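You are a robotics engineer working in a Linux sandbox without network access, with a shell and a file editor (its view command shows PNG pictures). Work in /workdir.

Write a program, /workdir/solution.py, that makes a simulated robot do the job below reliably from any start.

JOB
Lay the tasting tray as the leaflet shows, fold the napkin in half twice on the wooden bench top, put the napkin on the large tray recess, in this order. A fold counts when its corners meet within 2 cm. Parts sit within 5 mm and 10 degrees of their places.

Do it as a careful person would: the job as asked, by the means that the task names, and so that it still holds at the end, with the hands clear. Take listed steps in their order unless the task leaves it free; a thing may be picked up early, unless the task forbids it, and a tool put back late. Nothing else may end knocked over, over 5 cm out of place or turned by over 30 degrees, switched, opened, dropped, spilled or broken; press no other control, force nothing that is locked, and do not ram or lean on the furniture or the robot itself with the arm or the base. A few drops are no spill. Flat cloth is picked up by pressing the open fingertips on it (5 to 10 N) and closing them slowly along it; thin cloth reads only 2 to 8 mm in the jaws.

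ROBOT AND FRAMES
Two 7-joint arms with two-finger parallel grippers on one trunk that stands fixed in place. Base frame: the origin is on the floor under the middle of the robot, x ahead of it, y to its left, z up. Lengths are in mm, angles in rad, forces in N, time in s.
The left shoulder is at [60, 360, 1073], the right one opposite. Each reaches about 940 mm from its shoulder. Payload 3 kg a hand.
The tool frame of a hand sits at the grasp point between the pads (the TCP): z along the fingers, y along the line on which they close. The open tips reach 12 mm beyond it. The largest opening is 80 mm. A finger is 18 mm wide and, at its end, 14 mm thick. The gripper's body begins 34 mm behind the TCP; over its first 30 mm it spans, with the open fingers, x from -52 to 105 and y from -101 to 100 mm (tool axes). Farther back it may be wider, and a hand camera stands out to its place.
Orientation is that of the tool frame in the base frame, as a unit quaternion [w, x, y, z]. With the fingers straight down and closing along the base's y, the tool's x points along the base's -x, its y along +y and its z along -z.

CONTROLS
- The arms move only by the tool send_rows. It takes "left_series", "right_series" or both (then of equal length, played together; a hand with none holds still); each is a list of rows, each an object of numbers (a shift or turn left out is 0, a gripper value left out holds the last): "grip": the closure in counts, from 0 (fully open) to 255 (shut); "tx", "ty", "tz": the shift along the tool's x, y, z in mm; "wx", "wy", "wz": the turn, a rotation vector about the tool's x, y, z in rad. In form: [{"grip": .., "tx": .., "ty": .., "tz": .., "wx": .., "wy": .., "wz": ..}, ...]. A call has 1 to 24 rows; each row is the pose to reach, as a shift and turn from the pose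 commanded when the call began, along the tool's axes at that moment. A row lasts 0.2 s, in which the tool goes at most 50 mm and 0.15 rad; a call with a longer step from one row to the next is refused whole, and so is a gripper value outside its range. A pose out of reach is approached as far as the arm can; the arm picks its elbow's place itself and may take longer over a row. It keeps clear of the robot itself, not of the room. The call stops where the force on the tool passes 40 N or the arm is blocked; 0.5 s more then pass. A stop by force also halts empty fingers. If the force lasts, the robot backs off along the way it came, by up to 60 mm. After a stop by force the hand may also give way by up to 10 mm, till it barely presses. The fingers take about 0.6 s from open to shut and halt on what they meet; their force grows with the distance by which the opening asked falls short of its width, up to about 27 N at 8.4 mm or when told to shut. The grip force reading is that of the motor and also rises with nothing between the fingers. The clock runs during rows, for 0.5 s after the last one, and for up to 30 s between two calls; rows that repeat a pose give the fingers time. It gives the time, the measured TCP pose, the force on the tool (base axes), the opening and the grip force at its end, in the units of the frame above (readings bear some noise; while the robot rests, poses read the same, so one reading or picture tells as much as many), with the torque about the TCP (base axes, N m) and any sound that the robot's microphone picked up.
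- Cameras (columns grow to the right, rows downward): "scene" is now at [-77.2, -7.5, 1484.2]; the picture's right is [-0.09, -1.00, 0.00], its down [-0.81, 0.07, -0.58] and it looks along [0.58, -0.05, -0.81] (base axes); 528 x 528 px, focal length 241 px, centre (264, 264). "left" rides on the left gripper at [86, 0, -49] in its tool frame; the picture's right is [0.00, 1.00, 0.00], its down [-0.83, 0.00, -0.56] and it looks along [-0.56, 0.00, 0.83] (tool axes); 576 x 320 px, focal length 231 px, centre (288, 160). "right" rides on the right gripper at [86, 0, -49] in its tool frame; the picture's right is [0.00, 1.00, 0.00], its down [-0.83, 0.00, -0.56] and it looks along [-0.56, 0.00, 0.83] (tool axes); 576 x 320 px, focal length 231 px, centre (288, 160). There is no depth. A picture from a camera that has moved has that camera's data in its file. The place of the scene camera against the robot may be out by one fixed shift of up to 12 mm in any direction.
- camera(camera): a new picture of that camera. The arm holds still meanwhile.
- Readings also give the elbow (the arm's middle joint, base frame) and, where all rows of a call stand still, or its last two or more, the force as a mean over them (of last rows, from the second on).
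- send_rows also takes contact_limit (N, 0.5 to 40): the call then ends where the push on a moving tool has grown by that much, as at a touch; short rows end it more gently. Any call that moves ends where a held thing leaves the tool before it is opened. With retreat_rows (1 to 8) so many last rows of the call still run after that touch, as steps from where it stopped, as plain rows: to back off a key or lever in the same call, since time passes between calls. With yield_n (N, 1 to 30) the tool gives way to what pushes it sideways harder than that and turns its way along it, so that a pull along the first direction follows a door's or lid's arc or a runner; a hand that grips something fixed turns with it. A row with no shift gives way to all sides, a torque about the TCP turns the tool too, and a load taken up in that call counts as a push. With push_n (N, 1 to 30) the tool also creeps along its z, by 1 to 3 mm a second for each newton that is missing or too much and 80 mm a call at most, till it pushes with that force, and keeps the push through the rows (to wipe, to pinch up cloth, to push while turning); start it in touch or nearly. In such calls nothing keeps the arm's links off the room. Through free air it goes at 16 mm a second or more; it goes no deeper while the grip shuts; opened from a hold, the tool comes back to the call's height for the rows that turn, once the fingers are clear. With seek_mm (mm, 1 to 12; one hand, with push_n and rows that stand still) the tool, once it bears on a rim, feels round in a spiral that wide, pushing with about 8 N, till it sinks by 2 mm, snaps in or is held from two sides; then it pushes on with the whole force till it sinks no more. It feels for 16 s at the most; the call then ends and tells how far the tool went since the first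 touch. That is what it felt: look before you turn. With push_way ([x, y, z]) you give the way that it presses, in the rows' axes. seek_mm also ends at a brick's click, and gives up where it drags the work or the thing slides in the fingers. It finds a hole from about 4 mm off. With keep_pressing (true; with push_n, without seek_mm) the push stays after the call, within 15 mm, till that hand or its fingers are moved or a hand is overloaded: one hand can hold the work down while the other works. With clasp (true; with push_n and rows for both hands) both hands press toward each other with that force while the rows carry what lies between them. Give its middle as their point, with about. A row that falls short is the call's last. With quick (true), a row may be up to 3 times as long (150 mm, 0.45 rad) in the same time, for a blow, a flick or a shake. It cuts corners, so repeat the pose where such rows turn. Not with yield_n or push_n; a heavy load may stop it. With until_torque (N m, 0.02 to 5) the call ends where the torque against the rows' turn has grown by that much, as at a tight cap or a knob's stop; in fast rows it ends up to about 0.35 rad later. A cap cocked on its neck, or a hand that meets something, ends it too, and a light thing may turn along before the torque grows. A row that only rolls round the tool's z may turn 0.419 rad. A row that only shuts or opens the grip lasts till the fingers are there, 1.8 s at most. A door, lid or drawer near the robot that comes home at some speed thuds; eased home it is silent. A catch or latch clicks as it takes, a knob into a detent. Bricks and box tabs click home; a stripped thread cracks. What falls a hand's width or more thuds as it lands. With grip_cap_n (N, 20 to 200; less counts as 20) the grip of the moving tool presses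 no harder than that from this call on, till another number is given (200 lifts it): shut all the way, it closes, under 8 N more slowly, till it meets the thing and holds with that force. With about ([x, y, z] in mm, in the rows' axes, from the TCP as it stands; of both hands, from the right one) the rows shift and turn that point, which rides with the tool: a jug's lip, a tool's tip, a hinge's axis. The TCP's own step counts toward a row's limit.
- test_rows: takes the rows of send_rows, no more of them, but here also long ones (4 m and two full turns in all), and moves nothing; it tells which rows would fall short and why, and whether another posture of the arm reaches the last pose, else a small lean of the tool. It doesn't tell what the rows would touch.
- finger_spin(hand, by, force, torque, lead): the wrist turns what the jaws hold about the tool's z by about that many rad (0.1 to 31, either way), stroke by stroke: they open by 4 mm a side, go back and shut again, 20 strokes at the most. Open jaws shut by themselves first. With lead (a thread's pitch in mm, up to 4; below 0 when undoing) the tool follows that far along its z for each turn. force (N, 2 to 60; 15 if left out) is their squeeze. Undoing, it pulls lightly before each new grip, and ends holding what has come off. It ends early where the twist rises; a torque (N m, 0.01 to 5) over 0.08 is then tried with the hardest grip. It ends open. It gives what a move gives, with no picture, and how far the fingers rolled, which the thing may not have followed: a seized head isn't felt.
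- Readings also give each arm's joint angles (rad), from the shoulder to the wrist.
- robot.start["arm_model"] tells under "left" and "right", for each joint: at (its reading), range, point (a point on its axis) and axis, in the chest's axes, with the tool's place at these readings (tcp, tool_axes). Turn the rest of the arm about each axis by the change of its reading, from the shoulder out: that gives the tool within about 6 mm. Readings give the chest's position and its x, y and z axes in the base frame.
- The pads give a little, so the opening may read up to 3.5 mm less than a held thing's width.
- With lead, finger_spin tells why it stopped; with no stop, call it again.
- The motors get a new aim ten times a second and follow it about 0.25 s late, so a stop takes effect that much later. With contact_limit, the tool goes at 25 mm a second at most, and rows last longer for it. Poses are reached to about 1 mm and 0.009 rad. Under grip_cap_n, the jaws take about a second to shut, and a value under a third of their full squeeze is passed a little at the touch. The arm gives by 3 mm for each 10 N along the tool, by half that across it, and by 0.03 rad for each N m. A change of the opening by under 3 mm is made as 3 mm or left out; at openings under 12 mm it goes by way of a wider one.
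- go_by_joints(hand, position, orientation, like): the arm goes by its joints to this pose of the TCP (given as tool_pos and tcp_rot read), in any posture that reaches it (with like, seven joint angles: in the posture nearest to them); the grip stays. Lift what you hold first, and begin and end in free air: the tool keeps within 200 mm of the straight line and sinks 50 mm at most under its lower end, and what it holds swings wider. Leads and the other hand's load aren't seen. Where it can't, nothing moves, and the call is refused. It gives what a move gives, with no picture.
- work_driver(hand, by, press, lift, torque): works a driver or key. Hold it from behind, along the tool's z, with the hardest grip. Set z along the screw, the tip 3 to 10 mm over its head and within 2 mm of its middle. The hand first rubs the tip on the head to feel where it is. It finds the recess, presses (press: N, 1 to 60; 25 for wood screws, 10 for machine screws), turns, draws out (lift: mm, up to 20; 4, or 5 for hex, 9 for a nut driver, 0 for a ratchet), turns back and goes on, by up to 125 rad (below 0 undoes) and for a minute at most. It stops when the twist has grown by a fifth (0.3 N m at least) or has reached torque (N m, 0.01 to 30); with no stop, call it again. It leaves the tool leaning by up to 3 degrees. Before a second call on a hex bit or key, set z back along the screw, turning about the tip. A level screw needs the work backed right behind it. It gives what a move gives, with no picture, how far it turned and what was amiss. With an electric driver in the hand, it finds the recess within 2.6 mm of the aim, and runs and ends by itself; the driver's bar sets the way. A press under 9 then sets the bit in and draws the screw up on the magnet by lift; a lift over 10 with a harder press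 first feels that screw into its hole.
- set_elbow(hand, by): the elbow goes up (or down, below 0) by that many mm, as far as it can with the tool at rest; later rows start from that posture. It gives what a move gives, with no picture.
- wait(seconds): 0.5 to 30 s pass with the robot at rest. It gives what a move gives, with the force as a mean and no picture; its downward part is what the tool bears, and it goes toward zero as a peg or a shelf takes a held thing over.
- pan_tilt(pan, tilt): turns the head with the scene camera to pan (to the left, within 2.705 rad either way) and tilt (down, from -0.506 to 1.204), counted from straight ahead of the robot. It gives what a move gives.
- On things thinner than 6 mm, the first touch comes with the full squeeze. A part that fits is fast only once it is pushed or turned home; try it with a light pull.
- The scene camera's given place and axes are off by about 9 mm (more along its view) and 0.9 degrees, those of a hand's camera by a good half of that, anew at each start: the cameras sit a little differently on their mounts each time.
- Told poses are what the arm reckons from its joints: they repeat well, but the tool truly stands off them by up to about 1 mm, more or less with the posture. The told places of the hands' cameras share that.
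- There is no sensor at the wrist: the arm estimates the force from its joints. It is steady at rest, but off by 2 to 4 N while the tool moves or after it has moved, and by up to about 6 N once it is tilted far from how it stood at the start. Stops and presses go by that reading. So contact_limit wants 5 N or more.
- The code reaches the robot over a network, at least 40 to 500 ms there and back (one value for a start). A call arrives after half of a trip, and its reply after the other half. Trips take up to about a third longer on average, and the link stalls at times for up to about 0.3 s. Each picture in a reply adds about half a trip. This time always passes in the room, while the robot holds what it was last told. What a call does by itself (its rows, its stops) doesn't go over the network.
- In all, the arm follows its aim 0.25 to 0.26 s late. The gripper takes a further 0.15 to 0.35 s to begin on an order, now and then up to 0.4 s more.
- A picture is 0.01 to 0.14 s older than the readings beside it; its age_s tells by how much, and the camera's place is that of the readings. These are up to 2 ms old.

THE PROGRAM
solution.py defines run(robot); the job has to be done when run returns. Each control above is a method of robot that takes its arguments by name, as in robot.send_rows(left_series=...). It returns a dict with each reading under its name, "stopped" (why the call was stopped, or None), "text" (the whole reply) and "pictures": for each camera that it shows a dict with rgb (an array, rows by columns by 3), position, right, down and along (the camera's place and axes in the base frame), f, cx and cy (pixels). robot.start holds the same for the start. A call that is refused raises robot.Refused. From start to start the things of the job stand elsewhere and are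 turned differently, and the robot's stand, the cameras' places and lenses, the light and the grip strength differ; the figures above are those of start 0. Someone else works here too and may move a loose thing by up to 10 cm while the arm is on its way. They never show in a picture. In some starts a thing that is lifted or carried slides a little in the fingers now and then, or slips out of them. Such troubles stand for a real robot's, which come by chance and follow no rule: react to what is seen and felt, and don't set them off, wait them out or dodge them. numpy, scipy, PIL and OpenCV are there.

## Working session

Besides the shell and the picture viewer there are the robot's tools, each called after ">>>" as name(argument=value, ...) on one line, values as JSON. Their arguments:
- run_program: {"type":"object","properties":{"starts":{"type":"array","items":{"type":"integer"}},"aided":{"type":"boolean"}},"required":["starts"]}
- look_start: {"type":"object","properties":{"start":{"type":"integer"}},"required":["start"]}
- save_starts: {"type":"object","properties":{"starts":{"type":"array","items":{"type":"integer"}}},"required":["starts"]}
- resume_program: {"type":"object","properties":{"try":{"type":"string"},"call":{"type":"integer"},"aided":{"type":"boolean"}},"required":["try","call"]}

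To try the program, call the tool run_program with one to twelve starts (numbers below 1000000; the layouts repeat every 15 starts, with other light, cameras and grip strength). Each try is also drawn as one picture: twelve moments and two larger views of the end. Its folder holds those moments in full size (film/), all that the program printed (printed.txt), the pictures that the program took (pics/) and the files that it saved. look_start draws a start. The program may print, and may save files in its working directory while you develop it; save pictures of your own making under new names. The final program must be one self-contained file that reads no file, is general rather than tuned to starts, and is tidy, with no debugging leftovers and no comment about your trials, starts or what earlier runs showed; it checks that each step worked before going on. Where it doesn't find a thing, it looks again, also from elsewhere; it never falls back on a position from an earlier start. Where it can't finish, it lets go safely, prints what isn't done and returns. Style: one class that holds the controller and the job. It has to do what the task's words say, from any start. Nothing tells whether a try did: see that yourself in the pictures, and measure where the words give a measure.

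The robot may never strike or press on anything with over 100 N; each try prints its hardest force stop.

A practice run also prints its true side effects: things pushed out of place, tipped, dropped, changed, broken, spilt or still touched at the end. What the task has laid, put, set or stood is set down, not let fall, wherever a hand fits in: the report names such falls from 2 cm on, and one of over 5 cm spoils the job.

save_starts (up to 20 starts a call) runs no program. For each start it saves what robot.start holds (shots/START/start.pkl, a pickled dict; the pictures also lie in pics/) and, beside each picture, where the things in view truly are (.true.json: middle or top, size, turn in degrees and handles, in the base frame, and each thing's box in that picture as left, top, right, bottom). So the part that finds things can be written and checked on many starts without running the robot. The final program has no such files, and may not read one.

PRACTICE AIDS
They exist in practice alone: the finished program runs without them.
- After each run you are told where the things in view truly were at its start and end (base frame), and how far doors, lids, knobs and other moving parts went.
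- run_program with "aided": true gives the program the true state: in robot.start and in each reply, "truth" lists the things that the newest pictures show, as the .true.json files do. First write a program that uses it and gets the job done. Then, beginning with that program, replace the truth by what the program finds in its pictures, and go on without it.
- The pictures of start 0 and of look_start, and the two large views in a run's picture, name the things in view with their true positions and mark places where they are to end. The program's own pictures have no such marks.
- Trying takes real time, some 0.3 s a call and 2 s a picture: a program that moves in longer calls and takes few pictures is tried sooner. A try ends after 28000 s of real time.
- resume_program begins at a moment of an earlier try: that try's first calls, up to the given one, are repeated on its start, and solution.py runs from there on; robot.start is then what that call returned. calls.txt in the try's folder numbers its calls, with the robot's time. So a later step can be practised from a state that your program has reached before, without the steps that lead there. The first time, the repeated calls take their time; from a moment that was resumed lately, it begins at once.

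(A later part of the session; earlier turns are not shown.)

```bash
cd /workdir/dev; cat p7_fold.py; cat e_6.py e_q.py e_cloth.py e_log.py
```

```text
    # ------------------------------------------------------------------ the free bench

    SIDE = 311.0

    def find_brink(self, views):
        """The bench's front edge, or None: the strongest line across the pictures that they all show in the same place."""
        middle = np.round(self.from_tray((-250, 410, 0))[:2])
        cells = self.grid(middle + [-130, -120], middle + [110, 120], 1.0, self.bench)
        steps = np.inf
        for view in views:
            pixels = self.project(view, cells)
            bands = np.median(self.sample(self.tones(view), pixels).reshape(len(cells), -1, 30, 3), 2)
            seen = ndimage.minimum_filter1d(self.sample(view.clear, pixels).reshape(len(cells), -1, 30).min(2), 13, axis=0)
            slopes = ndimage.gaussian_filter1d(bands * [3, 3, 1], 2.0, axis=0, order=1)
            steps = np.minimum(steps, np.linalg.norm(slopes, axis=-1) * (seen > 0.99))
        strength = np.median(ndimage.maximum_filter1d(steps, 9, axis=0), 1)
        if strength.max() < 0.032:
            return None
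        first = max(np.argmax(strength > 0.7 * strength.max()) - 4, 0)
        points = [cells[first + row, 30 * band + 15, :2] for band, row in enumerate(np.argmax(steps[first:first + 20], 0))]
        slope = np.median([(a[0] - b[0]) / (a[1] - b[1]) for a, b in itertools.combinations(points, 2)])
        return Record(origin=np.array([np.median([x + slope * (middle[1] - y) for x, y in points]), middle[1]]),
                      yaw=-np.degrees(np.arctan(slope)))

    def find_lane(self, brink, view):
        """The lane of bare bench, as wide as the napkin, that leads from the front edge past the tray's left end."""
        cells = self.grid(brink.origin + [12, -300], brink.origin + [400, 420], 2.0, self.bench + 2)
        pixels = self.project(view, cells)
        rosy, cool, light = np.moveaxis(self.sample(self.tones(view), pixels), -1, 0)
        napkin = ndimage.binary_opening(self.sample(self.likeness(view, "napkin"), pixels) > 0.3, iterations=3)
        napkin = ndimage.binary_dilation(ndimage.binary_fill_holes(napkin), iterations=14)
        rough = np.abs(light - ndimage.median_filter(light, 15)) > 0.2
        seen = ndimage.binary_erosion(self.sample(view.clear, pixels) > 0.99, iterations=3, border_value=1)
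        taken = ((np.abs(rosy) > 0.07) | (np.abs(cool) > 0.13) | rough) & seen & ~napkin
        labels = ndimage.label(ndimage.binary_closing(taken, iterations=2))[0]
        taken &= (np.bincount(labels.ravel())[labels] > 70) & (labels > 0)
        taken |= (np.abs(self.to_tray(cells)[..., :2]) < self.TRAY_HALF).all(-1)
        along, across = self.on_lane(cells[taken][:, :2], brink).T
        across = across[along < self.SIDE]

        def crowding(shift):
            """The cloth may run over the rim of the low plate on its right, but not over the light things on its left."""
            left, right = (self.SIDE / 2 + 12 - np.abs(across - shift)[side * (across - shift) > 0].min(initial=999)
                           for side in (1, -1))
            return 4 * max(left, 0) + max(right, 0) + 0.02 * shift

        return Record(origin=self.spot(0, min(range(-100, 140, 2), key=crowding), brink), yaw=brink.yaw,
                      others=cKDTree(cells[taken][:, :2]))

    def spot(self, along, across=0.0, lane=None):
        """A point of a lane: along it from the bench's front edge, and to the left of its middle."""
        lane = lane or self.lane
        return lane.origin + along * self.level(lane.yaw) + across * self.level(lane.yaw + 90)

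    def on_lane(self, points, lane=None):
        lane = lane or self.lane
        return (points - lane.origin) @ self.turn("z", lane.yaw)[:2, :2]

    def along(self, stations, span, stances, across=0.0, step=14.0):
        """Takes both hands through stations (along, height) of the lane, a span apart."""
        self.lead_pair([(self.spot(along, across), height) for along, height in stations], self.lane.yaw, span, stances, step)

    def survey_bench(self):
        """Finds the bench's front edge and the free lane, once the parts have left it."""
        self.take_turn("left")
        self.set_gap("left", 80)
        for back in (0, 50):
            views = [self.look_at("left", self.over_bench(self.from_tray((x - back, 410, 0)), 0), 360, 0, pitch, (0, 10))
                     for x, pitch in ((-230, -28), (-150, -20))]
            brink = all(views) and self.find_brink(views)
            if brink:
                self.lane = self.find_lane(brink, views[1])
                return
        raise self.Trouble("the bench's front edge is not in sight")

    def survey_napkin(self, along):
        """The napkin's whole outline, seen from above with both hands out of the way."""
        self.take_turn("left")
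        self.set_gap("left", 80)
        places = [self.spot(*place) for place in ((along, 0), (130, 90), (260, -150), (110, -150))]
        outline = None
        while places:
            view = self.look_at("left", self.over_bench(places.pop(0), 0), 380, 0, -15, (0, 10, 20))
            if view is None:
                continue
            last, outline = outline, self.napkin_outline(view) or outline
            if outline and (outline.sure.mean() > 0.97 or last):
                break
            if outline:
                places.insert(0, outline.points.mean(0) + [20, 0])
        if outline is None:
            raise self.Trouble("the napkin is not in sight")
        return outline

    # ------------------------------------------------------------------ spreading the napkin

    CORNER_STANCE = (90, 30)

    def rim_hold(self, outline):
        """The aim for the left hand's pinch on the rim, a hand's width from one of the corners: best on a straight edge
        beside a square corner, and clear of other things."""
        holds = []
        for corner, side in itertools.product(self.corners(outline), (-1, 1)):
            flaws = (self.crookedness(outline, corner.index + 8 * side, corner.index + 90 * side)
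                     + abs(corner.opening - 90) / 6 + min(corner.blunt, 12) / 2 + 20 * (not corner.sure))
            holds.append((flaws, self.corner_at(outline, (corner.index + 65 * side) % len(outline.points), (2, 20))))
        for _, hold in sorted(holds, key=lambda entry: entry[0]):
            aim = self.aim_at(hold, (0, 180))
            if (self.lane.others.query(aim[0])[0] > 40 and self.on_lane(aim[0])[0] > 40
                    and self.pinching_pose("left", *aim, self.PINCH_GAP)):
                return aim
        return outline.points.mean(0), (0, -45, -90)

    def hang_up(self, outline):
        """The left hand lifts the napkin by its rim, and the right one takes the corner that then hangs lowest.
        Returns the left hand's stance."""
        if not self.pinch(left=self.rim_hold(outline)):
            raise self.Trouble("the pinch at the napkin's rim caught nothing")
        yaw = float(np.clip(self.yaw_of("left"), -170, 70))
        self.lift_clear("left")
        self.lead(25, left=[((outline.points.mean(0) + self.spot(200)) / 2, 360, yaw), (self.spot(90, -90), 570, yaw)])
        self.call("wait", seconds=1.5)
        self.catch_tip()
        return -yaw, 0

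    def draw_tip(self, span, stance):
        """Draws what hangs between the hands over the bench's front edge, so that its lowest corner lies flat.
        The left hand then lets go."""
        stances = stance, self.CORNER_STANCE
        self.call("wait", seconds=1.0)
        self.along([(-55, 330), (-55, 130), (60, 110)], span, stances, -40, step=18)
        self.lead_pair([(self.spot(265, -50), 110)], -8, span - 5, stances, step=14)
        self.lead(left=[(self.spot(290, min(span / 2 - 90, 70)), 40, -stance[0])])
        self.release("left")

    def draw_tail(self, hand):
        """Lets the napkin hang from one hand and draws it over the bench's front edge, so that its lowest corner lies flat."""
        yaw = 60 if hand == "right" else -60
        self.lead(20, **{hand: [(self.spot(along, across), height, yaw) for along, across, height in (
            (40, -20, 470), (-35, 40, 470), (-35, 40, 320), (255, -105, 265))]})

    def take_two_corners(self, outline):
        """Gets two neighbouring corners into the hands and returns the span at which the edge between them is taut.
        The right hand keeps its corner, while the left one moves on to the corner that hangs lowest."""
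        stance = self.hang_up(outline)
        length = self.span()
        self.along([(70, 340)], length - 60, (stance, (80, 75)), -50, step=20)
        self.along([(60, 340)], length - 40, (stance, self.CORNER_STANCE), -50)
        span = self.stretch(length + 50)
        for _ in range(4):
            if span > 315:
                self.draw_tip(span, stance)
                self.take_corner(self.spot(95, -40))
            else:
                self.along([(70, 470)], min(span, 220), (stance, self.CORNER_STANCE), 50, step=20)
                self.release("left", gap=60)
                self.park("left")
                self.draw_tail("right")
                self.take_corner(self.spot(60, -20))
            stance = (70, 0)
            self.lift_clear(*self.HANDS)
            self.along([(150, 260), (60, 340)], 222, (stance, self.CORNER_STANCE), -50, step=18)
            span = self.stretch(450)
            if 225 < span < 310 and self.gap("left") <= self.ONE_LAYER:
                return span
        raise self.Trouble("no two neighbouring corners were caught")

    def spread_napkin(self, outline):
        """Opens the napkin and draws it over the bench's front edge, which smooths it, till it lies on the lane."""
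        span = self.take_two_corners(outline)
        stances = (60, 15), (90, 25)
        self.along([(-65, 330)], span, stances, step=18)
        self.call("wait", seconds=1.0)
        self.along([(-65, 170), (90, 170), (205, 150), (250, 50)], span, stances)
        self.release(*self.HANDS)

    def put_napkin_down(self):
        """Gives up any hold on the napkin, and not before it lies on the bench."""
        holders = [hand for hand in self.HANDS if self.has_cloth(hand)]
        if holders and max(self.pose(hand)[0][2] for hand in holders) > self.bench + 100:
            holder = holders[0]
            self.release(*(hand for hand in self.HANDS if hand != holder), gap=60)
            self.take_turn(holder)
            if self.pose(holder)[0][2] < self.bench + 300:
                self.line(holder, self.over_bench(self.pose(holder)[0], 300))
            self.jump(holder, *self.reaching(holder, self.over_bench(self.spot(60, -20), 470), 0))
            try:
                self.draw_tail(holder)
            except self.Trouble:
                self.line(holder, self.over_bench(self.spot(150, -40), 265))
            self.line(holder, self.over_bench(self.pose(holder)[0] - [20, 0, 0], 60), step=20)
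        self.release(*self.HANDS)

    # ------------------------------------------------------------------ folding the napkin

    def side_middles(self, outline):
        """The middles of the left and the right edge of the napkin as it lies spread on the lane, each with the way
        into the cloth; or None if it does not lie spread."""
        middles = []
        for side in (1, -1):
            corner = self.farthest_corner(outline, -self.level(self.lane.yaw - 45 * side))
            first, last = sorted(corner.index - side * steps for steps in (10, int(self.SIDE / 2) + 15))
            edge = np.take(outline.points, np.arange(first, last), 0, mode="wrap")
            way = side * self.unit(edge[:len(edge) // 2].mean(0) - edge[len(edge) // 2:].mean(0))
            if not corner.clean or self.crookedness(outline, first, last) > 10:
                return None
            tip = edge[np.argmin(np.abs((edge - corner.tip) @ way - self.SIDE / 2))]
            middles.append(Record(tip=tip, inward=self.level(self.heading(way) - 90 * side), corner=corner.tip))
        left, right = middles
        near, middle = (np.linalg.norm(step) - self.SIDE for step in (left.corner - right.corner, left.tip - right.tip))
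        return middles if -25 < near < 10 and -40 < middle < 10 else None

    RIDGE_GAP = 44.0

    def first_fold(self, middles):
        """Lifts the napkin by the middles of two opposite edges, and lays the two halves that then hang side by side
        on the bench, one upon the other."""
        if not self.pinch(self.RIDGE_GAP, **{hand: self.aim_at(middle, (0,), 6) for hand, middle in zip(self.HANDS, middles)}):
            raise self.Trouble("the pinch at the napkin's edge caught nothing")
        stances = (90, 0), (90, 0)
        self.lift_clear(*self.HANDS)
        self.along([(150, 200)], self.span(), stances, step=10)
        span = self.stretch(self.SIDE - 2 * (self.PINCH_DEPTH + 6) + 12)
        self.along([(-35, 200)], span, stances)
        self.call("wait", seconds=1.0)
        self.along([(-35, 70), (20, 45), (185, 28)], span, stances, step=10)
        self.release(*self.HANDS, gap=20)

    OVERHANG = 22.0
    GRIP_INSIDE = 54.0
    FLIPPED_WRIST = (0.8, 0.5, -0.2, 2.5, -2.5, 1.1, 1.5)
    SWEEP = ((2, 15, 48), (17, 25, 12), (44, 30, -12), (100, 36, -15), (215, 38, -10))

    def strip_at_brink(self):
        """The strip as it hangs over the bench's front edge, as a lane from that edge along its middle.
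        It tells the strip's length on the bench, and how far to the left its open side lies at the edge."""
        view = self.look_at("left", self.over_bench(self.spot(130, -15), 0), 330, 0, -15)
        outline = view and self.napkin_outline(view)
        if not outline:
            raise self.Trouble("the napkin is not in sight")
        inside = outline.points[(outline.points - self.lane.origin) @ self.level(self.lane.yaw) > 8]
        shape = self.rectangle(Record(points=inside, area=outline.area))
        yaw = self.wrap(shape.yaw, 180)
        reach = (shape.middle - self.lane.origin) @ self.level(self.lane.yaw) / np.cos(np.radians(yaw - self.lane.yaw))
        strip = Record(origin=shape.middle - reach * self.level(yaw), yaw=yaw)
        along, across = self.on_lane(outline.points, strip).T
        strip.side = float(np.median(across[(np.abs(along - max(along.min(), 0) - 10) < 10) & (across > across.max() - 40)]))
        strip.length, strip.far_side = self.far_corner(outline, strip)
        return strip

    def far_corner(self, outline, strip):
        """Where the open corner at a strip's far end lies on the strip's lane."""
        points = self.on_lane(outline.points[outline.sure], strip)
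        tip = points[np.argmax(points.sum(1))]
        near = points[np.linalg.norm(points - tip, axis=1) < 22]
        if len(near) < 30 or tip[0] < 200:
            raise self.Trouble("the napkin's far end is not in sight")
        return np.percentile(near, 85, axis=0)

    def slide_to_brink(self, outline):
        """Slides the strip till one end hangs a little over the bench's front edge: not so far that it droops."""
< truncated lines 262-340 >
...n("right")
        if not any(self.pinch(36, right=(square.middle + (crease - depth) * self.level(yaw), yaw - np.arange(0, 41, 10)))
                   for depth in (9, 14)):
            raise self.Trouble("the pinch at the folded napkin caught nothing")
        self.lift_clear("right", height=42)
        self.lead(8, right=[(self.from_tray((x, y, 0)), height, self.tray[3] + turn) for x, y, height, turn in (
            (15, 175, 42, -70), (3, 80, 40, -90), (0, 36, 36, -90))])
        self.unpinch("right", 36, self.TRAY_BASE)

    def centre_napkin(self):
        """Slides the napkin to the middle of the recess and squares it up there."""
        for _ in range(4):
            outline = self.square_at(self.seat_of_napkin(), "right", 0, self.TRAY_BASE + 4)
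            square, goal = self.rectangle(outline), self.seat_of_napkin()
            askew = self.wrap(square.yaw - self.tray[3], 90)
            if not self.is_folded(outline, self.SIDE / 2):
                raise self.Trouble("the napkin has come unfolded")
            if np.linalg.norm(goal - square.middle) < 3 and abs(askew) < 5:
                return
            near = -30 * self.level(self.tray[3])
            self.shove("right", square.middle + self.turn("z", askew)[:2, :2] @ near, self.tray[3] + askew / 2, goal + near, -askew,
                       self.TRAY_BASE)
        raise self.Trouble("the napkin is not in the middle of the recess")

    def seat_of_napkin(self):
        return self.from_tray((*self.HOLLOWS["napkin"][:2], 0))[:2]

    def is_folded(self, outline, long):
        shape = self.rectangle(outline)
        return -14 < shape.long - long < 22 and -14 < shape.short - self.SIDE / 2 < 18 and shape.fill > 0.85

    def do_napkin(self):
        self.survey_bench()
        folds, along = 0, 215
        for _ in range(self.ROUNDS):
            try:
                outline = self.survey_napkin(along)
                along = 160
                if folds == 2 and self.is_folded(outline, self.SIDE / 2):
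                    self.carry_napkin(outline)
                    self.centre_napkin()
                    return
                if folds == 1 and self.is_folded(outline, self.SIDE):
                    self.second_fold(outline)
                    folds = 2
                    continue
                folds, middles = 0, self.side_middles(outline)
                if middles:
                    self.first_fold(middles)
                    folds = 1
                else:
                    self.spread_napkin(outline)
            except self.Trouble as trouble:
                self.note(trouble)
                self.put_napkin_down()
        raise self.Trouble("the napkin could not be folded")

    ROUNDS = 6


def run(robot):
    j = Cl(robot)
    try:
        j.lay_tray(j.calibrate())
    except Exception:
        j.log(traceback.format_exc())
    try:
        j.log('LAID')
        j.RIDGE_GAP = (44.0, 30.0)[int(j.tray[0]) % 2]; j.ROUNDS = 5
        j.log('MARK ridge gap', j.RIDGE_GAP)
        j.do_napkin()
        j.final()
    except Exception:
        j.log(traceback.format_exc())
    j.dump()


def run(robot):
    j = Cl(robot)
    try:
        for view in j.calibrate():
            j.note_parts(view)
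        for slot in j.CAKES + ("card",):
            if slot not in j.loose: j.search_for(slot)
        for slot in j.CAKES + ("card",):
            if j.to_tray(j.loose[slot].place)[1] > 225: j.lay(slot)
        j.log('LAID')
        j.do_napkin()
        j.final()
    except Exception:
        j.log(traceback.format_exc())
    j.dump()


class Cl(Dev):
    show_napkin = False
    def note(self, t): self.log('NOTE', t)
    def own(self):
        nap = [t for t in getattr(self, 'last_truth', []) if t['name'] == 'napkin']
        return np.array(nap[0]['own_corners'], float) if nap else None
    def held_corner(self, hand):
        C = self.own()
        if C is None: return ''
        d = np.linalg.norm(C - self.pose(hand)[0], axis=1); k = np.argsort(d)
        return 'c%d@%.0f' % (k[0], d[k[0]]) + (' c%d@%.0f' % (k[1], d[k[1]]) if d[k[1]] < 70 else '')
    def snap(self, tag):
        if 'truth' not in self.robot.start and not getattr(self, 'aided', False): return
        o = self.robot.camera(camera='scene')
        self.more = getattr(self, 'more', {}); self.scenes = getattr(self, 'scenes', [])
        self.scenes.append((tag, self.state['clock'], o['pictures']['scene'], o.get('truth', [])))
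        if any(t['name'] == 'napkin' for t in o.get('truth', [])): self.last_truth = o['truth']
        self.extra = self.scenes
        self.log('SNAP', tag, self.corner_list())
    def pinch(self, *a, **aims):
        ok = super().pinch(*a, **aims)
        for hand in aims:
            self.shoot(hand)
        self.log('pinch', *['%s y%.0f p%.0f gap %.1f %s;' % (h[0], self.yaw_of(h), np.degrees(np.arcsin(-self.pose(h)[1][2, 0])), self.gap(h), self.held_corner(h)) for h in aims])
        return ok
    def touch_down(self, poses):
        super().touch_down(poses)
        self.log('touch', [(round(self.pose(h)[0][2] - p[2], 1), self.state[h + '_force'][2]) for h, (p, R) in poses.items()])
    def farthest_corner(self, o, way):
        c = super().farthest_corner(o, way); C = self.own()
        t = '' if C is None else 'c%d@%.0f' % (np.argmin(np.linalg.norm(C[:, :2] - c.tip, axis=1)), np.linalg.norm(C[:, :2] - c.tip, axis=1).min())
        self.log('corner', c.tip.round(), '%.0f open %.0f blunt %.0f' % (self.heading(c.inward), c.opening, c.blunt), c.sure, c.clean, t); return c
    def hanging_shape(self):
        S = super().hanging_shape(); C = self.own(); p = S[S[:, 2] < S[:, 2].min() + 4].mean(0); top = self.pose('left')[0]
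        self.log('hangs', (p - top).round(), '' if C is None else (C[np.argsort(C[:, 2])[:2]] - p).round().tolist()); return S
    def catch_tip(self):
        super().catch_tip(); self.shoot('right')
        self.log('caught', self.gap('right'), 'y%.0f' % self.yaw_of('right'), self.held_corner('right'))
    def stretch(self, most):
        a = self.span(); s = super().stretch(most); self.log('stretch %.0f -> %.0f of %.0f' % (a, s, most)); return s
    def survey_bench(self):
        super().survey_bench(); self.log('lane', self.lane.origin, '%.1f' % self.lane.yaw); self.more = dict(getattr(self, 'more', {}), lane=self.lane)
    def call(self, control, **a):
        if 'contact_limit' in a and self.lane is not None:
            ok = TastingJob.call(self, control, **a)
            if not ok and 'passed its limit' in self.state['stopped']: self.log('  STOP 40', self.state['stopped'][:60])
            return ok
        q = self.joints(a['hand']) if control == 'set_elbow' else None
        ok = super().call(control, **a)
        if q is not None: self.log('elbow', a['hand'][0], q[:3], self.joints(a['hand'])[:3])
        if control == 'wait' and self.lane is not None: self.snap('hang')
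        return ok
    def corner_list(self, lane=None):
        C = self.own()
        if C is None: return ''
        return ' '.join('%d,%d,%d' % tuple(c) for c in np.c_[self.on_lane(C[:, :2], lane), C[:, 2] - 740].round().astype(int))
    def pairs(self, n):
        C = self.own()
        return '' if C is None else np.sort(np.linalg.norm(C[:, None] - C, axis=-1)[np.triu_indices(4, 1)])[:n].round().astype(int)
    def is_folded(self, o, long):
        r = self.rectangle(o); ok = super().is_folded(o, long)
        self.log('MARK folded', int(long), ok, '%.0fx%.0f fill %.2f' % (r.long, r.short, r.fill), self.pairs(2 if long > 200 else 6), self.corner_list()); return ok
    def final(self):
        self.take_turn('left'); self.set_gap('left', 80)
        v = self.look_at('left', self.from_tray((0, 102, 0)), 330, 0, 0, (0, 10, 20, 30))
        t = [t for t in v.truth if t['name'] == 'napkin']
        if t: self.log('MARK final', (self.to_tray(t[0]['centre']) - [0, 102.3, 0]).round(), self.pairs(6))
    def side_middles(self, o):
        m = super().side_middles(o)
        self.log('MARK middles', m and [self.on_lane(np.array([k.corner, k.tip])).round().astype(int).tolist() for k in m], self.corner_list()); return m
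    def draw_tail(self, hand):
        self.log('STEP draw_tail', hand); super().draw_tail(hand)
    def second_fold(self, *a):
        self.log('STEP second_fold'); super().second_fold(*a); self.snap('f2'); self.log('MARK f2 done', self.corner_list(self.strip))
    def flatten_corner(self, *a):
        self.snap('f2'); self.log('MARK f2 released', self.pairs(6), self.corner_list(self.strip)); super().flatten_corner(*a)
    def strip_at_brink(self):
        s = self.strip = super().strip_at_brink(); self.log('MARK strip', '%.1f len %.0f sides %.0f %.0f' % (s.yaw, s.length, s.side, s.far_side), self.corner_list(s)); return s
    def far_corner(self, o, s):
        n = super().far_corner(o, s)
        if self.has_cloth('left'): self.log('MARK far', n, 'gap', self.gap('left'), self.corner_list(s))
        return n
    def carry_napkin(self, *a):
        self.log('STEP carry_napkin'); return super().carry_napkin(*a)
    def square_at(self, *a):
        o = super().square_at(*a); r = self.rectangle(o)
        self.log('MARK square', (self.to_tray(np.r_[r.middle, 0])[:2] - [0, 102.3]).round(), '%.0f %.0fx%.0f' % (self.wrap(r.yaw - self.tray[3], 90), r.long, r.short), self.pairs(6)); return o
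    def see_corner(self, near):
        c = super().see_corner(near); C = self.own()
        if C is not None:
            k = np.argsort(np.linalg.norm(C[:, :2] - c.tip, axis=1))[:2]; F = self.turn('z', self.heading(c.inward))[:2, :2]
            self.log('MARK tips', self.on_lane(c.tip).round(), 'open %.0f' % c.opening, *['c%d %s z%.0f' % (i, ((C[i, :2] - c.tip) @ F).round().astype(int), C[i, 2] - 740) for i in k])
        return c


import pickle, traceback, time, os
np.set_printoptions(precision=1, suppress=True, linewidth=170)
class Dev(TastingJob):
    out = None
    def log(self, *a):
        if Dev.out is None: Dev.out = open('log.txt', 'w')
        print('%.0f' % self.state['clock'], *a, file=Dev.out, flush=True)
    def shoot(self, hand):
        o = self.robot.camera(camera=hand)
        v = self.as_view(hand, o['pictures'][hand], self.pose(hand), self.gap(hand))
        v.truth = o.get('truth', [])
        self.last_truth = v.truth
        self.shots = getattr(self, 'shots', [])
        import inspect
        tag = '/'.join(f.function for f in inspect.stack()[1:5] if f.function not in ('look_at', 'wrapped', 'run', '<listcomp>', '<module>', '_run_code', '_run_module_as_main'))
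        v.index = len(self.shots)
        self.shots.append(dict(hand=hand, pic=o['pictures'][hand], tool=v.tool, gap=v.gap, truth=v.truth, tag=tag, clock=self.state['clock'],
                               tray=None if self.tray is None else self.tray.copy(), other=self.pose('left' if hand == 'right' else 'right')))
        nap = [t for t in v.truth if t['name'] == 'napkin']
        if nap and getattr(self, 'show_napkin', False): self.log('   shot', v.index, hand, tag, np.array(nap[0]['own_corners']).astype(int).tolist(), nap[0]['lies_open'])
        return v
    def call(self, control, **a):
        ok = super().call(control, **a)
        if not ok: self.log('  STOP', self.state['stopped'][:70].replace('the force on the tool','F').replace('stopped in ','').replace('changed by as much as','chg'), 'z', [(round(float(self.pose(h)[0][2]),1), self.state[h+'_force']) for h in self.HANDS if h+'_series' in a])
        extra = [x for x in self.state['text'].split('\n') if not x.startswith(('left', 'right', 'chest', 'head', 'clock', 'stopped'))]
        extra = [x for x in extra if x.strip() and 'stops so far' not in x and 'picture' not in x]
        if extra: self.log('  TEXT', str(extra)[:160])
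        return ok
    def truth_of(self, part):
        key = {'cake': 'petit', 'fork': 'fork', 'card': 'card'}[part.kind]
        c = part.place + (27 * part.rot[:, 0] if part.kind == 'fork' else -4.4 * part.rot[:, 2] if part.kind == 'card' else 0)
        T = [t for t in self.last_truth if key in t['name']]
        if not T: return ''
        t = min(T, key=lambda t: np.linalg.norm(t['centre'] - c))
        return 'err %s yaw %.0f tilt %s/%.0f' % (c - t['centre'], self.wrap(self.heading(part.rot[:, 0]) - t['yaw'] - 90, 90), t['tilt'], np.degrees(np.arccos(min(1, part.rot[2, 2]))))
    def inspect(self, slot):
        p = super().inspect(slot); self.log('inspect', slot, p.place, '%.2f' % p.support, self.truth_of(p)); return p
    def search_for(self, slot):
        self.log('search', slot); super().search_for(slot)
    def pick(self, slot, hand, plan):
        ok = super().pick(slot, hand, plan)
        self.log('pick', slot, hand, ok, 'cost %.1f' % plan.cost, plan.hold[0], 'pitch %.0f' % np.degrees(np.arcsin(plan.hold[1][2, 0])), 'lean', plan.lean, 'gap', self.gap(hand), self.state[hand + '_grasp_force']); return ok
    def put_down(self, slot, hand, plan, relay):
        h = plan.hold[0].copy()
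        try: r = super().put_down(slot, hand, plan, relay)
        except self.Trouble as e: self.log('TROUBLE', e); raise
        if np.abs(h - plan.hold[0]).max() > 1: self.log('  HOLD changed', slot, h, plan.hold[0])
        return r
    def route(self, slot, hand, hold, place, rot):
        t = time.process_time(); w = super().route(slot, hand, hold, place, rot)
        top = max(p[2] for p, _ in w) - self.bench - hold[0][2] - self.STANCE[self.loose[slot].kind]
        self.log('  route', slot, len(w), 'top %.0f' % top, 'HIGH' if top > 45 else '', 'cpu %.1f' % (time.process_time() - t)); return w
    def carry(self, slot, hand, hold, place, rot):
        try: super().carry(slot, hand, hold, place, rot)
        finally:
            if 'truth' in self.robot.start:
                self.shoot(hand); self.log('  carried', slot, self.gap(hand), self.truth_of(self.held_part(hand, self.loose[slot], hold)))
    def set_gap(self, hand, gap, rows=1, **k):
        if gap == 14 and self.lane is None and 'truth' in self.robot.start:
            self.shoot(hand); t=[t for t in self.last_truth if 'card' in t['name']]
            if t: self.log('  card before release', self.to_tray(t[0]['centre']), t[0]['tilt'], self.to_tray(self.pose(hand)[0]))
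        return super().set_gap(hand, gap, rows, **k)
    def follow(self, paths, **k):
        ok = super().follow(paths, **k)
        if not ok and not self.state['stopped']: self.log('  SHORT', {h: (self.pose(h)[0], p[-1][0], self.joints(h)) for h, p in paths.items()})
        return ok
    def measure_seated(self, slot, views):
        part, ok = super().measure_seated(slot, views)
        self.log('seated', slot, ok, part.place - self.seat(slot).place, '%.2f' % part.support, self.truth_of(part)); return part, ok
    def dump(self):
        pickle.dump(dict(shots=getattr(self, 'shots', []), mount=self.mount, tray=self.tray, wood=self.wood, laid=self.laid, extra=getattr(self, 'extra', None), model=self.model, more=getattr(self, 'more', {})), open('dump.pkl', 'wb'))
```

```bash
cd /workdir/dev; sed -n 255,345p p7_fold.py
```

```text
        near = points[np.linalg.norm(points - tip, axis=1) < 22]
        if len(near) < 30 or tip[0] < 200:
            raise self.Trouble("the napkin's far end is not in sight")
        return np.percentile(near, 85, axis=0)

    def slide_to_brink(self, outline):
        """Slides the strip till one end hangs a little over the bench's front edge: not so far that it droops."""
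        shape = self.rectangle(outline)
        middle, yaw = shape.middle, self.wrap(shape.yaw - 20, 180) + 20
        if abs(self.wrap(yaw - self.lane.yaw, 180)) > 30:
            goal = self.spot(235, -10)
            self.shove("left", middle, yaw - 90, goal, 0)
            middle = goal
        for _ in range(3):
            self.shove("left", middle - 50 * self.level(yaw), yaw - 90,
                       self.spot(self.SIDE / 2 - self.OVERHANG - 50, -15), self.lane.yaw - yaw)
            strip = self.strip_at_brink()
            if abs(self.SIDE - strip.length - self.OVERHANG) < 4 and abs(strip.yaw - self.lane.yaw) < 4:
                return strip
            middle, yaw = self.spot(strip.length - self.SIDE / 2, 0, strip), strip.yaw
        raise self.Trouble("the napkin could not be slid to the bench's edge")

    def second_fold(self, outline):
        """Takes the overhanging end of the strip by its faces, so that both layers are held, and lays it on the other end."""
        strip = self.slide_to_brink(outline)

        # The wrist comes back from pointing ahead only if the fingers point a little outward of the arm.
        outward = np.clip(28 + self.heading(strip.origin - self.forward("left", self.joints("left"))[2][1, :2]), 0, 18)

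        def station(along, height, roll, side=strip.side):
            """The pose with the fingertips there, rolled less if it is out of reach."""
            tips = self.over_bench(self.spot(along, side - self.GRIP_INSIDE, strip), height)
            rots = [self.facing(strip.yaw - 90, 0, roll + extra) @ self.turn("y", outward) for extra in range(0, 31, 6)]
            poses = [(tips - self.TIP * rot[:, 2], rot) for rot in rots]
            return next((pose for pose in poses if roll > 20 or self.posture("left", *pose) is not None), poses[0])

        self.set_gap("left", 80)
        if not (self.jump("left", *station(-70, 110, 70), self.FLIPPED_WRIST) and self.line("left", *station(-55, -6, 75))
                and self.line("left", *station(5, -6, 75), step=5, contact_limit=8)):
            raise self.Trouble("the left hand was stopped on its way to the bench's edge")
        # The lower finger rises close along the bench's front, so that it gets under all that hangs there.
        self.follow({"left": [(*station(-4 + gap / 7.5, -gap / 14, 75), gap) for gap in (64, 48, 32, 16, 8, 0, 0, 0)]})
        sweep = [station(*values) for values in self.SWEEP]
        if not (self.has_cloth("left") and self.follow({"left": sweep}, step=10) and self.has_cloth("left")):
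            raise self.Trouble("the napkin's end did not stay in the fingers")
        outline = self.napkin_outline(self.shoot("left"))
        if not outline:
            raise self.Trouble("the napkin is not in sight")
        far, side = self.far_corner(outline, strip)
        end = far - (self.SIDE - strip.length) - 10
        self.follow({"left": [station(end - 3, 32, -10, side), station(end, 14, -5, side)]}, step=6)
        self.release("left", gap=20)
        self.flatten_corner("left", self.spot(far, side, strip), strip.yaw + 45, -180)

    def flatten_corner(self, hand, tip, way, turn):
        """Strokes a corner that may stand up outwards, just clear of the cloth, and presses it flat."""
        rot = self.facing(way + turn)
        first, last = (self.over_bench(tip - back * self.level(way), self.TIP) for back in (80, 26))
        self.set_gap(hand, 6)
        self.follow({hand: [(first + 45 * self.UP, rot), (first + 11 * self.UP, rot)]}, step=12)
        self.follow({hand: [(last + 9 * self.UP, rot)]}, step=6)
        self.follow({hand: [(last - 5 * self.UP, rot)]}, step=1.6, contact_limit=8)
        self.rise(hand)

    # ------------------------------------------------------------------ putting the napkin on the tray

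    def square_at(self, point, hand, yaw, height):
        """The folded napkin's rectangle, seen from close by."""
        view = self.look_at(hand, self.over_bench(point, height), 250, yaw, -10, (0, 10, 20, 30))
        outline = view and self.napkin_outline(view, height)
        if not outline:
            raise self.Trouble("the napkin is not in sight")
        self.track_tray(view)
        return outline

    def carry_napkin(self, outline):
        """Turns the folded napkin so that its last crease faces the tray, and draws it by that crease into the recess."""
        square = self.rectangle(outline)
        start = self.spot(130, -35)
        self.shove("left", square.middle, -45, start, 90 - self.wrap(square.yaw, 90))
        outline = self.square_at(start, "left", 0, 4)
        square = self.rectangle(outline)
        yaw = self.wrap(square.yaw, 90) - 90
        local = (outline.points - square.middle) @ self.turn("z", yaw)[:2, :2]
        crease = local[np.abs(local[:, 1]) < 12, 0].max()
        self.take_turn("right")
        if not any(self.pinch(36, right=(square.middle + (crease - depth) * self.level(yaw), yaw - np.arange(0, 41, 10)))
                   for depth in (9, 14)):
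            raise self.Trouble("the pinch at the folded napkin caught nothing")
        self.lift_clear("right", height=42)
        self.lead(8, right=[(self.from_tray((x, y, 0)), height, self.tray[3] + turn) for x, y, height, turn in (
```

```bash
cd /workdir/dev; sed -n 1,330p p5_lay.py
```

```text
    # ------------------------------------------------------------------ looking round

    def calibrate(self):
        """Finds the tray and measures on it how the two hand cameras sit on their mounts."""
        self.take_turn("right")
        hollows = list(self.HOLLOWS)
        found = []
        for camera in ((630, -220, 1070), (600, -60, 1070), (640, -400, 1070), (560, -220, 1120)):
            rot = self.facing(0, -15)
            if self.travel("right", np.array(camera) - rot @ self.CAMERA_IN_TOOL, rot):
                view = self.shoot("right")
                found += [(*self.search_tray(view, height), view) for height in (720, 750, 780)]
                if max(match for _, match, _ in found) > 0.62:
                    break
        tray, match, view = max(found, key=lambda entry: entry[1], default=(None, 0, None))
        if match < 0.45:
            raise self.Trouble("the tray is not in sight")
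        views = [view]
        tray, _ = self.fit_tray(views, tray, hollows, "right", (8, 4))
        for spot, distance, yaw, pitch in (((-50, -90), 210, 0, -15), ((-20, -90), 200, 80, 0),
                                           ((-20, -90), 190, 0, 5), ((-20, -90), 200, -80, 0)):
            view = self.look_at("right", self.from_tray((*spot, 0), tray), distance, yaw, pitch, (0, 10, 20))
            if view is not None:
                views.append(view)
                tray, _ = self.fit_tray(views, tray, hollows, "right", (10, 5, 3))
        tray, share = self.fit_tray(views, tray, hollows, "right", (4, 2), pads=True)
        if share < 0.7:
            raise self.Trouble("the tray could not be measured")
        self.tray = tray
        self.learn_wood(views[0])
        self.take_turn("left")
        others = []
        for spot, distance, yaw, pitch in (((-60, 330), 340, 0, -15), ((-30, 150), 290, -30, 12),
                                           ((-40, 170), 230, -70, 10)):
            view = self.look_at("left", self.from_tray((*spot, 0)), distance, yaw, pitch, (0, 8, 16, 24))
            if view is not None:
                others.append(view)
                self.fit_tray(views + others, tray, hollows, "left", (10, 6, 3))
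        if not others:
            raise self.Trouble("the left hand cannot look at the tray")
        self.fit_tray(views + others, tray, hollows, "left", (4, 2), pads=True)
        self.learn_wood(others[0])
        for view in views + others:
            view.clear = self.clear_of_fingers(view)
        return [views[0], others[0]]

    def free_hollows(self):
        return [name for name in self.HOLLOWS if name not in self.laid]

    def move_tray(self, tray):
        """Enters a new place of the tray, which takes along what has been laid on it."""
        tray = np.r_[tray[:2], self.tray[2], tray[3]]
        for part in self.laid.values():
            part.place = self.from_tray(self.to_tray(part.place), tray)
            part.rot = self.turn("z", tray[3] - self.tray[3]) @ part.rot
        self.tray = tray

    def track_tray(self, view):
        """Updates the tray's pose from a picture; tells whether the tray is about where it was."""
        tray, share = self.fit_tray([view], self.tray, self.free_hollows(), reaches=(7, 3, 2))
        if share > 0.6 and np.linalg.norm(tray[:2] - self.tray[:2]) < 12 and abs(tray[3] - self.tray[3]) < 3:
            self.move_tray(tray)
            return True
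        return False

    def refind_tray(self, hand="right"):
        """Looks for the tray afresh, in case it has been moved."""
        spot, yaw = ((-40, -20, 0), 0) if hand == "right" else ((-30, 150, 0), -30)
        for distance, pitch in ((330, -12), (300, 0)) if hand == "right" else ((290, 12), (340, 20)):
            view = self.look_at(hand, self.from_tray(spot), distance, yaw, pitch, (0, 10, 20))
            if view is None:
                continue
            if self.track_tray(view):
                return
            tray, match = self.search_tray(view, self.tray[2])
            tray, share = self.fit_tray([view], tray, self.free_hollows(), reaches=(8, 4, 2))
            if match > 0.4 and share > 0.6:
                self.move_tray(tray)
                return
        raise self.Trouble("the tray is not in sight")

    def tray_has_moved(self):
        """Has the left hand look for the tray while the right one is busy."""
        before = self.tray
        self.refind_tray("left")
        self.park("left")
        return np.abs(self.tray - before).max() > 3

    def nearer_hand(self, point):
        return "left" if point[1] > 20 else "right"

    def note_parts(self, view):
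        """Enters the loose cakes and forks that a picture shows."""
        for name in self.CAKES:
            cake = None if name in self.laid else self.find_cake(view, name)
            if cake is not None and (name not in self.loose or cake.support > self.loose[name].support
                                     or np.linalg.norm(cake.place - self.loose[name].place) > 20):
                self.loose[name] = cake
        slots = [slot for slot in ("inner fork", "outer fork") if slot not in self.laid]
        forks = [fork for fork in self.find_forks(view) if not self.is_laid(fork)]
        known = [self.loose[slot] for slot in slots if slot in self.loose]
        forks += [old for old in known if all(np.linalg.norm(old.place - new.place) > 15 for new in forks)]
        self.loose.update(zip(slots, forks))

    def is_laid(self, part):
        return any(np.linalg.norm(part.place - other.place) < 12 for other in self.laid.values())

    def search_for(self, slot):
        """Looks over the bench, from one place after another, until the part for this slot is found."""
        last = self.loose.pop(slot, None)
        spots = [self.from_tray((x, y, 0)) for x, y in ((-150, 380), (-150, 150), (-150, -120), (-20, 380),
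                                                        (-20, -60), (-150, 520), (-220, 250), (-220, -120))]
        if last is not None:
            spots = [last.place] + sorted(spots, key=lambda spot: np.linalg.norm(spot - last.place))
        elif slot != "card":
            spots.sort(key=lambda spot: abs(spot[1] - self.tray[1] + (100 if "fork" in slot else -150)))
        for spot in spots:
            hand = self.nearer_hand(spot)
            self.take_turn(hand)
            spot = np.r_[spot[:2], self.bench + 20]
            view = self.look_at(hand, spot, 270, 0, 10 if slot == "card" else -12, (0, 10, 20))
            if view is None:
                continue
            if slot == "card":
                card = self.find_card(view, spot, 190)
                self.loose.update({slot: card} if card is not None else {})
            else:
                self.note_parts(view)
            if slot in self.loose:
                return
        raise self.Trouble(f"the {slot} is not in sight")

    def spot_part(self, view, part):
        """The same part in a new picture, wherever near its last place it now is, or None."""
        if part.kind == "cake":
            return self.find_cake(view, part.name, part.place)
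        if part.kind == "card":
            return self.find_card(view, part.place)
        forks = [fork for fork in self.find_forks(view) if not self.is_laid(fork)]
        fork = min(forks, key=lambda fork: np.linalg.norm(fork.place - part.place), default=None)
        if fork is not None and not fork.sure and fork.rot[:, 0] @ part.rot[:, 0] < -0.8:
            fork.rot = fork.rot @ self.turn("z", 180)
        return fork

    LYING_SLACK = {"cake": np.array([8, 8, 5, 7, 7, 20.0]), "fork": np.array([8, 8, 4, 0.3, 4, 20.0]),
                   "card": np.array([8, 8, 3, 0.5, 0.5, 20.0])}

    def inspect(self, slot):
        """Measures a loose part from close by, from two sides."""
        for _ in range(3):
            if slot not in self.loose:
                self.search_for(slot)
            part = self.loose[slot]
            hand = self.nearer_hand(part.place)
            self.take_turn(hand)
            if part.kind == "card":
                angles = [(self.heading(part.rot[:, 0]) + yaw, 5) for yaw in (-25, 25, 0)]
            else:
                angles = ((-45, -8), (45, -8), (-100, -5), (100, -5), (0, -25))
            sightings = []
            for count, (yaw, pitch) in enumerate(angles):
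                view = self.look_at(hand, part.place, 182, yaw, pitch, (0, 12, 24))
                seen = None if view is None else self.spot_part(view, part)
                if seen is not None:
                    sightings = (sightings if np.linalg.norm(seen.place - part.place) < 12 else []) + [(seen, view)]
                    part = self.loose[slot] = max(sightings, key=lambda sighting: sighting[0].support)[0]
                if sum(seen.support > 0.65 for seen, _ in sightings) >= 2 or (count >= 2 and not sightings):
                    break
            views = [view for _, view in sorted(sightings, key=lambda sighting: -sighting[0].support)]
            if len(views) >= 2:
                self.loose[slot] = self.fit_part(part, views[:2], self.LYING_SLACK[part.kind], frame=part.rot)
                return self.loose[slot]
            if not views:
                self.search_for(slot)
        if slot in self.loose and views:
            return self.loose[slot]
        raise self.Trouble(f"the {slot} could not be measured")

    # ------------------------------------------------------------------ planning a grasp

    def surface_points(self, part):
        half = np.array(self.SHAPES[part.kind][0]) - (0.7 if part.kind == "cake" else 0)
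        axes = [np.linspace(-h, h, 2 + int(h / 2.5)) for h in half]
        return part.place + np.array(list(itertools.product(*axes))) @ part.rot.T

    def obstacles(self, without=None, rim=True):
        """Points on all that a hand must keep clear of: the other parts, the leaflet and the tray's rim."""
        parts = [part for slot, part in {**self.loose, **self.laid}.items() if slot != without]
        fixed = [(135 + 0.55 * z, y, z) for z in range(0, 260, 20) for y in range(-150, 451, 20)]
        if rim:
            fixed += [(x, y, 5.0) for x in (-106, 106) for y in range(-210, 211, 6)]
            fixed += [(x, y, 5.0) for y in (-209, 209) for x in range(-108, 109, 6)]
        return np.concatenate([self.from_tray(fixed)] + [self.surface_points(part) for part in parts])

    def holds(self, part):
        """The ways to hold a part, as (cost, TCP in the part's frame, tool orientation in the part's frame)."""
        if part.kind == "cake":
            options = [(0.25 * z, (0, 0, 6 + z), yaw, pitch) for z in (0, 4, 8, 12) for yaw in (0, 90, 180, 270)
                       for pitch in (0, 8, 16, 24, -8, -16, -24)]
        elif part.kind == "fork":
            options = [(0.05 * abs(x - 26) + yaw / 90, (x, 0, 9.5), yaw, pitch) for x in (33, 29, 27.5, 26, 24.5, 23, 16, 8, 0)
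                       for yaw in (0, 180) for pitch in (0, 8, -8)]
        else:
            options = [(0.2 * z, (0, 0, 10 + z), yaw, pitch) for z in (0, 6, 12) for yaw in (90, -90)
                       for pitch in (0, 8, 16, 24, -8, -16, -24)]
        return [(cost + abs(pitch) / 8, np.array(spot, float), self.facing(yaw, pitch)) for cost, spot, yaw, pitch in options]

    @staticmethod
    def tool_for(place, rot, hold):
        """The tool's pose when a part that is held so has this pose."""
        return place + rot @ hold[0], rot @ hold[1]

    WIDTH = {"cake": 41.5, "fork": 11.5, "card": 1.2}
    RELEASE_GAP = {"cake": 48.0, "fork": 16.0, "card": 14.0}
    # The room kept under a carried part, and the height of the plate that it may have to pass.
    HEADROOM = {"cake": 22.0, "fork": 15.0, "card": 22.0}
    PLATE = 6.5

    def seat(self, slot):
        """The pose of a part that sits in its hollow."""
        kind = "cake" if slot in self.CAKES else slot.split()[-1]
        x, y = self.HOLLOWS[slot][:2]
        part = self.new_part("fork" if kind == "fork" else slot,
                             self.from_tray((x - (27 if kind == "fork" else 0), y, self.STANCE[kind])), self.tray[3])
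        return part

    def leaning_card(self, lean, shift):
        """The card's pose when it leans toward the robot on the near edge of its foot, at the slot's near wall."""
        x, y, half, _ = self.HOLLOWS["card"]
        pivot = (x - half + 0.4 + self.TRAY_DEPTH * np.tan(np.radians(lean)) + shift, y, 0.0)
        rot = self.turn("z", self.tray[3]) @ self.turn("y", -lean)
        return self.from_tray(pivot) + rot @ np.array([4.3, 0, self.STANCE["card"]]), rot

    def goals(self, slot, relay):
        """Where a part may be put down, as (cost, place, orientation, lean): its seat, or else
        a spot in the large recess that both hands reach."""
        seat = self.seat(slot)
        if relay:
            spots = ((0, 102),) if seat.kind == "fork" else ((-70, 60), (-70, 100), (-70, 140))
            return [(abs(yaw) / 60 + y / 15, self.from_tray((x, y, self.STANCE[seat.kind])), self.turn("z", yaw), 0)
                    for x, y in spots for yaw in (range(-180, 180, 30) if seat.kind != "card" else (0, 25, -25))]
        if seat.kind == "card":
            return [((lean - 17) / 4, seat.place, seat.rot, lean) for lean in (17, 21, 25)]
        return [(0.0, seat.place, seat.rot @ self.turn("z", yaw), 0)
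                for yaw in ((0, 90, 180, 270) if seat.kind == "cake" else (0,))]

    def reaches(self, hand, place, rot, lift):
        """The joint angles at a pose, if the hand can also rise from there; else None."""
        angles = self.posture(hand, place, rot)
        if angles is None or self.posture(hand, place + lift * self.UP, rot, angles) is None:
            return None
        return angles

    def plan_move(self, slot, hand, relay):
        """The best way for a hand to pick a part up and put it down, or None."""
        part = self.loose[slot]
        tilted = part.kind != "card" and part.rot[2, 2] < np.cos(np.radians(4.5))
        rot = part.rot if tilted else self.turn("z", self.heading(part.rot[:, 0]))
        others, beside_goal = self.obstacles(slot), self.obstacles(slot, rim=False)
        width = self.WIDTH[part.kind]
        stands = [(0.0, part.place, rot, (5, 8, 14, 22))]
        if part.kind == "card":
            # Far out, the fingers can only come at a slant; they then tip the card onto the near edge of its foot.
            heel, tipped = np.array([4.3, 0, self.STANCE["card"]]), rot @ self.turn("y", -17)
            stands.append((12.0, part.place + (tipped - rot) @ heel, tipped, (46,)))
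        options = []
        for (effort, middle, rot, extras), (cost, *hold) in itertools.product(stands, self.holds(part)):
            place, frame = self.tool_for(middle, rot, hold)
            if place[2] - self.hand_depth(frame, boxes=slice(0, 2)) < self.bench + 12:
                continue
            rooms = {width + extra: min(self.clearance(place, frame, width + extra, others), 6) for extra in extras}
            gap = max(rooms, key=lambda gap: rooms[gap] + gap / 6 if rooms[gap] > 0 else -gap)
            room = rooms[gap]
            cost += effort + 0.5 * (6 - room) + (10 if room < 0 else 0) + (3 if gap < width + 6 else 0)
            for extra, there, turned, lean in self.goals(slot, relay):
                end, end_frame = self.tool_for(there, turned, hold)
                end_frame = self.turn(turned[:, 1], -lean) @ end_frame
                if part.kind == "cake" and not relay:
                    extra += abs(self.heading(-end_frame[:, 0])) / 60
                if part.kind == "fork" and not relay:
                    extra += max(3 - self.clearance(end, end_frame, self.RELEASE_GAP["fork"], beside_goal), 0)
                options.append(Record(cost=cost + extra, hold=hold, pick=(place, frame), gap=gap, tight=room < 0,
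                                      goal=(there, turned), lean=lean, end=(end, end_frame)))
        postures = {}

        def posture(pose, lift):
            key = np.round(np.r_[pose[0], pose[1].ravel()], 2).tobytes()
            if key not in postures:
                postures[key] = self.reaches(hand, *pose, lift)
            return postures[key]

        for plan in sorted((plan for plan in options if plan.cost < 35), key=lambda plan: plan.cost):
            first = posture(plan.pick, 70)
            if first is None or self.clearance(*plan.end, self.RELEASE_GAP[part.kind], beside_goal) < -0.5:
                continue
            last = posture(plan.end, 45)
            if last is not None and abs(last[6] - first[6]) < 3.9:
                return plan
        return None

    # ------------------------------------------------------------------ picking and placing

    def holding(self, hand, part):
        return abs(self.gap(hand) - self.WIDTH[part.kind] + 1) < 4.5 and self.state[hand + "_grasp_force"] > 5

    def between_fingers(self, rot):
        """The steepest way up that runs between the fingers."""
        return self.unit(self.UP - rot[2, 1] * rot[:, 1])

    def pick(self, slot, hand, plan):
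        """Takes hold of a part; tells whether it was still there and is now in the fingers."""
        part = self.loose[slot]
        place, rot = plan.pick
        up = self.between_fingers(rot)
        self.take_turn(hand)
        self.set_gap(hand, 80)
        if not self.travel(hand, place + 70 * up, rot):
            return False
        view = self.shoot(hand)
        if part.kind != "card":
            seen = self.fit_part(part, [view], self.LYING_SLACK[part.kind] * [1, 1, 0.1, 0.1, 0.1, 1], (4, 2))
            if (seen.support < 0.4 and not seen.pearls) or np.linalg.norm(seen.place - part.place) > 3.5:
                return False
            place = place + (seen.place - part.place) / 2
        self.follow({hand: [(place + 50 * up, rot, plan.gap), (place + 45 * up, rot, plan.gap)]})
        self.settle(hand, place + 45 * up, rot)
        if not self.line(hand, place, rot, step=2.5, contact_limit=8) and self.pose(hand)[0][2] > place[2] + 4.5:
            self.line(hand, place + 70 * up, rot)
            return False
        self.set_gap(hand, 0, grip_cap_n=20)
```

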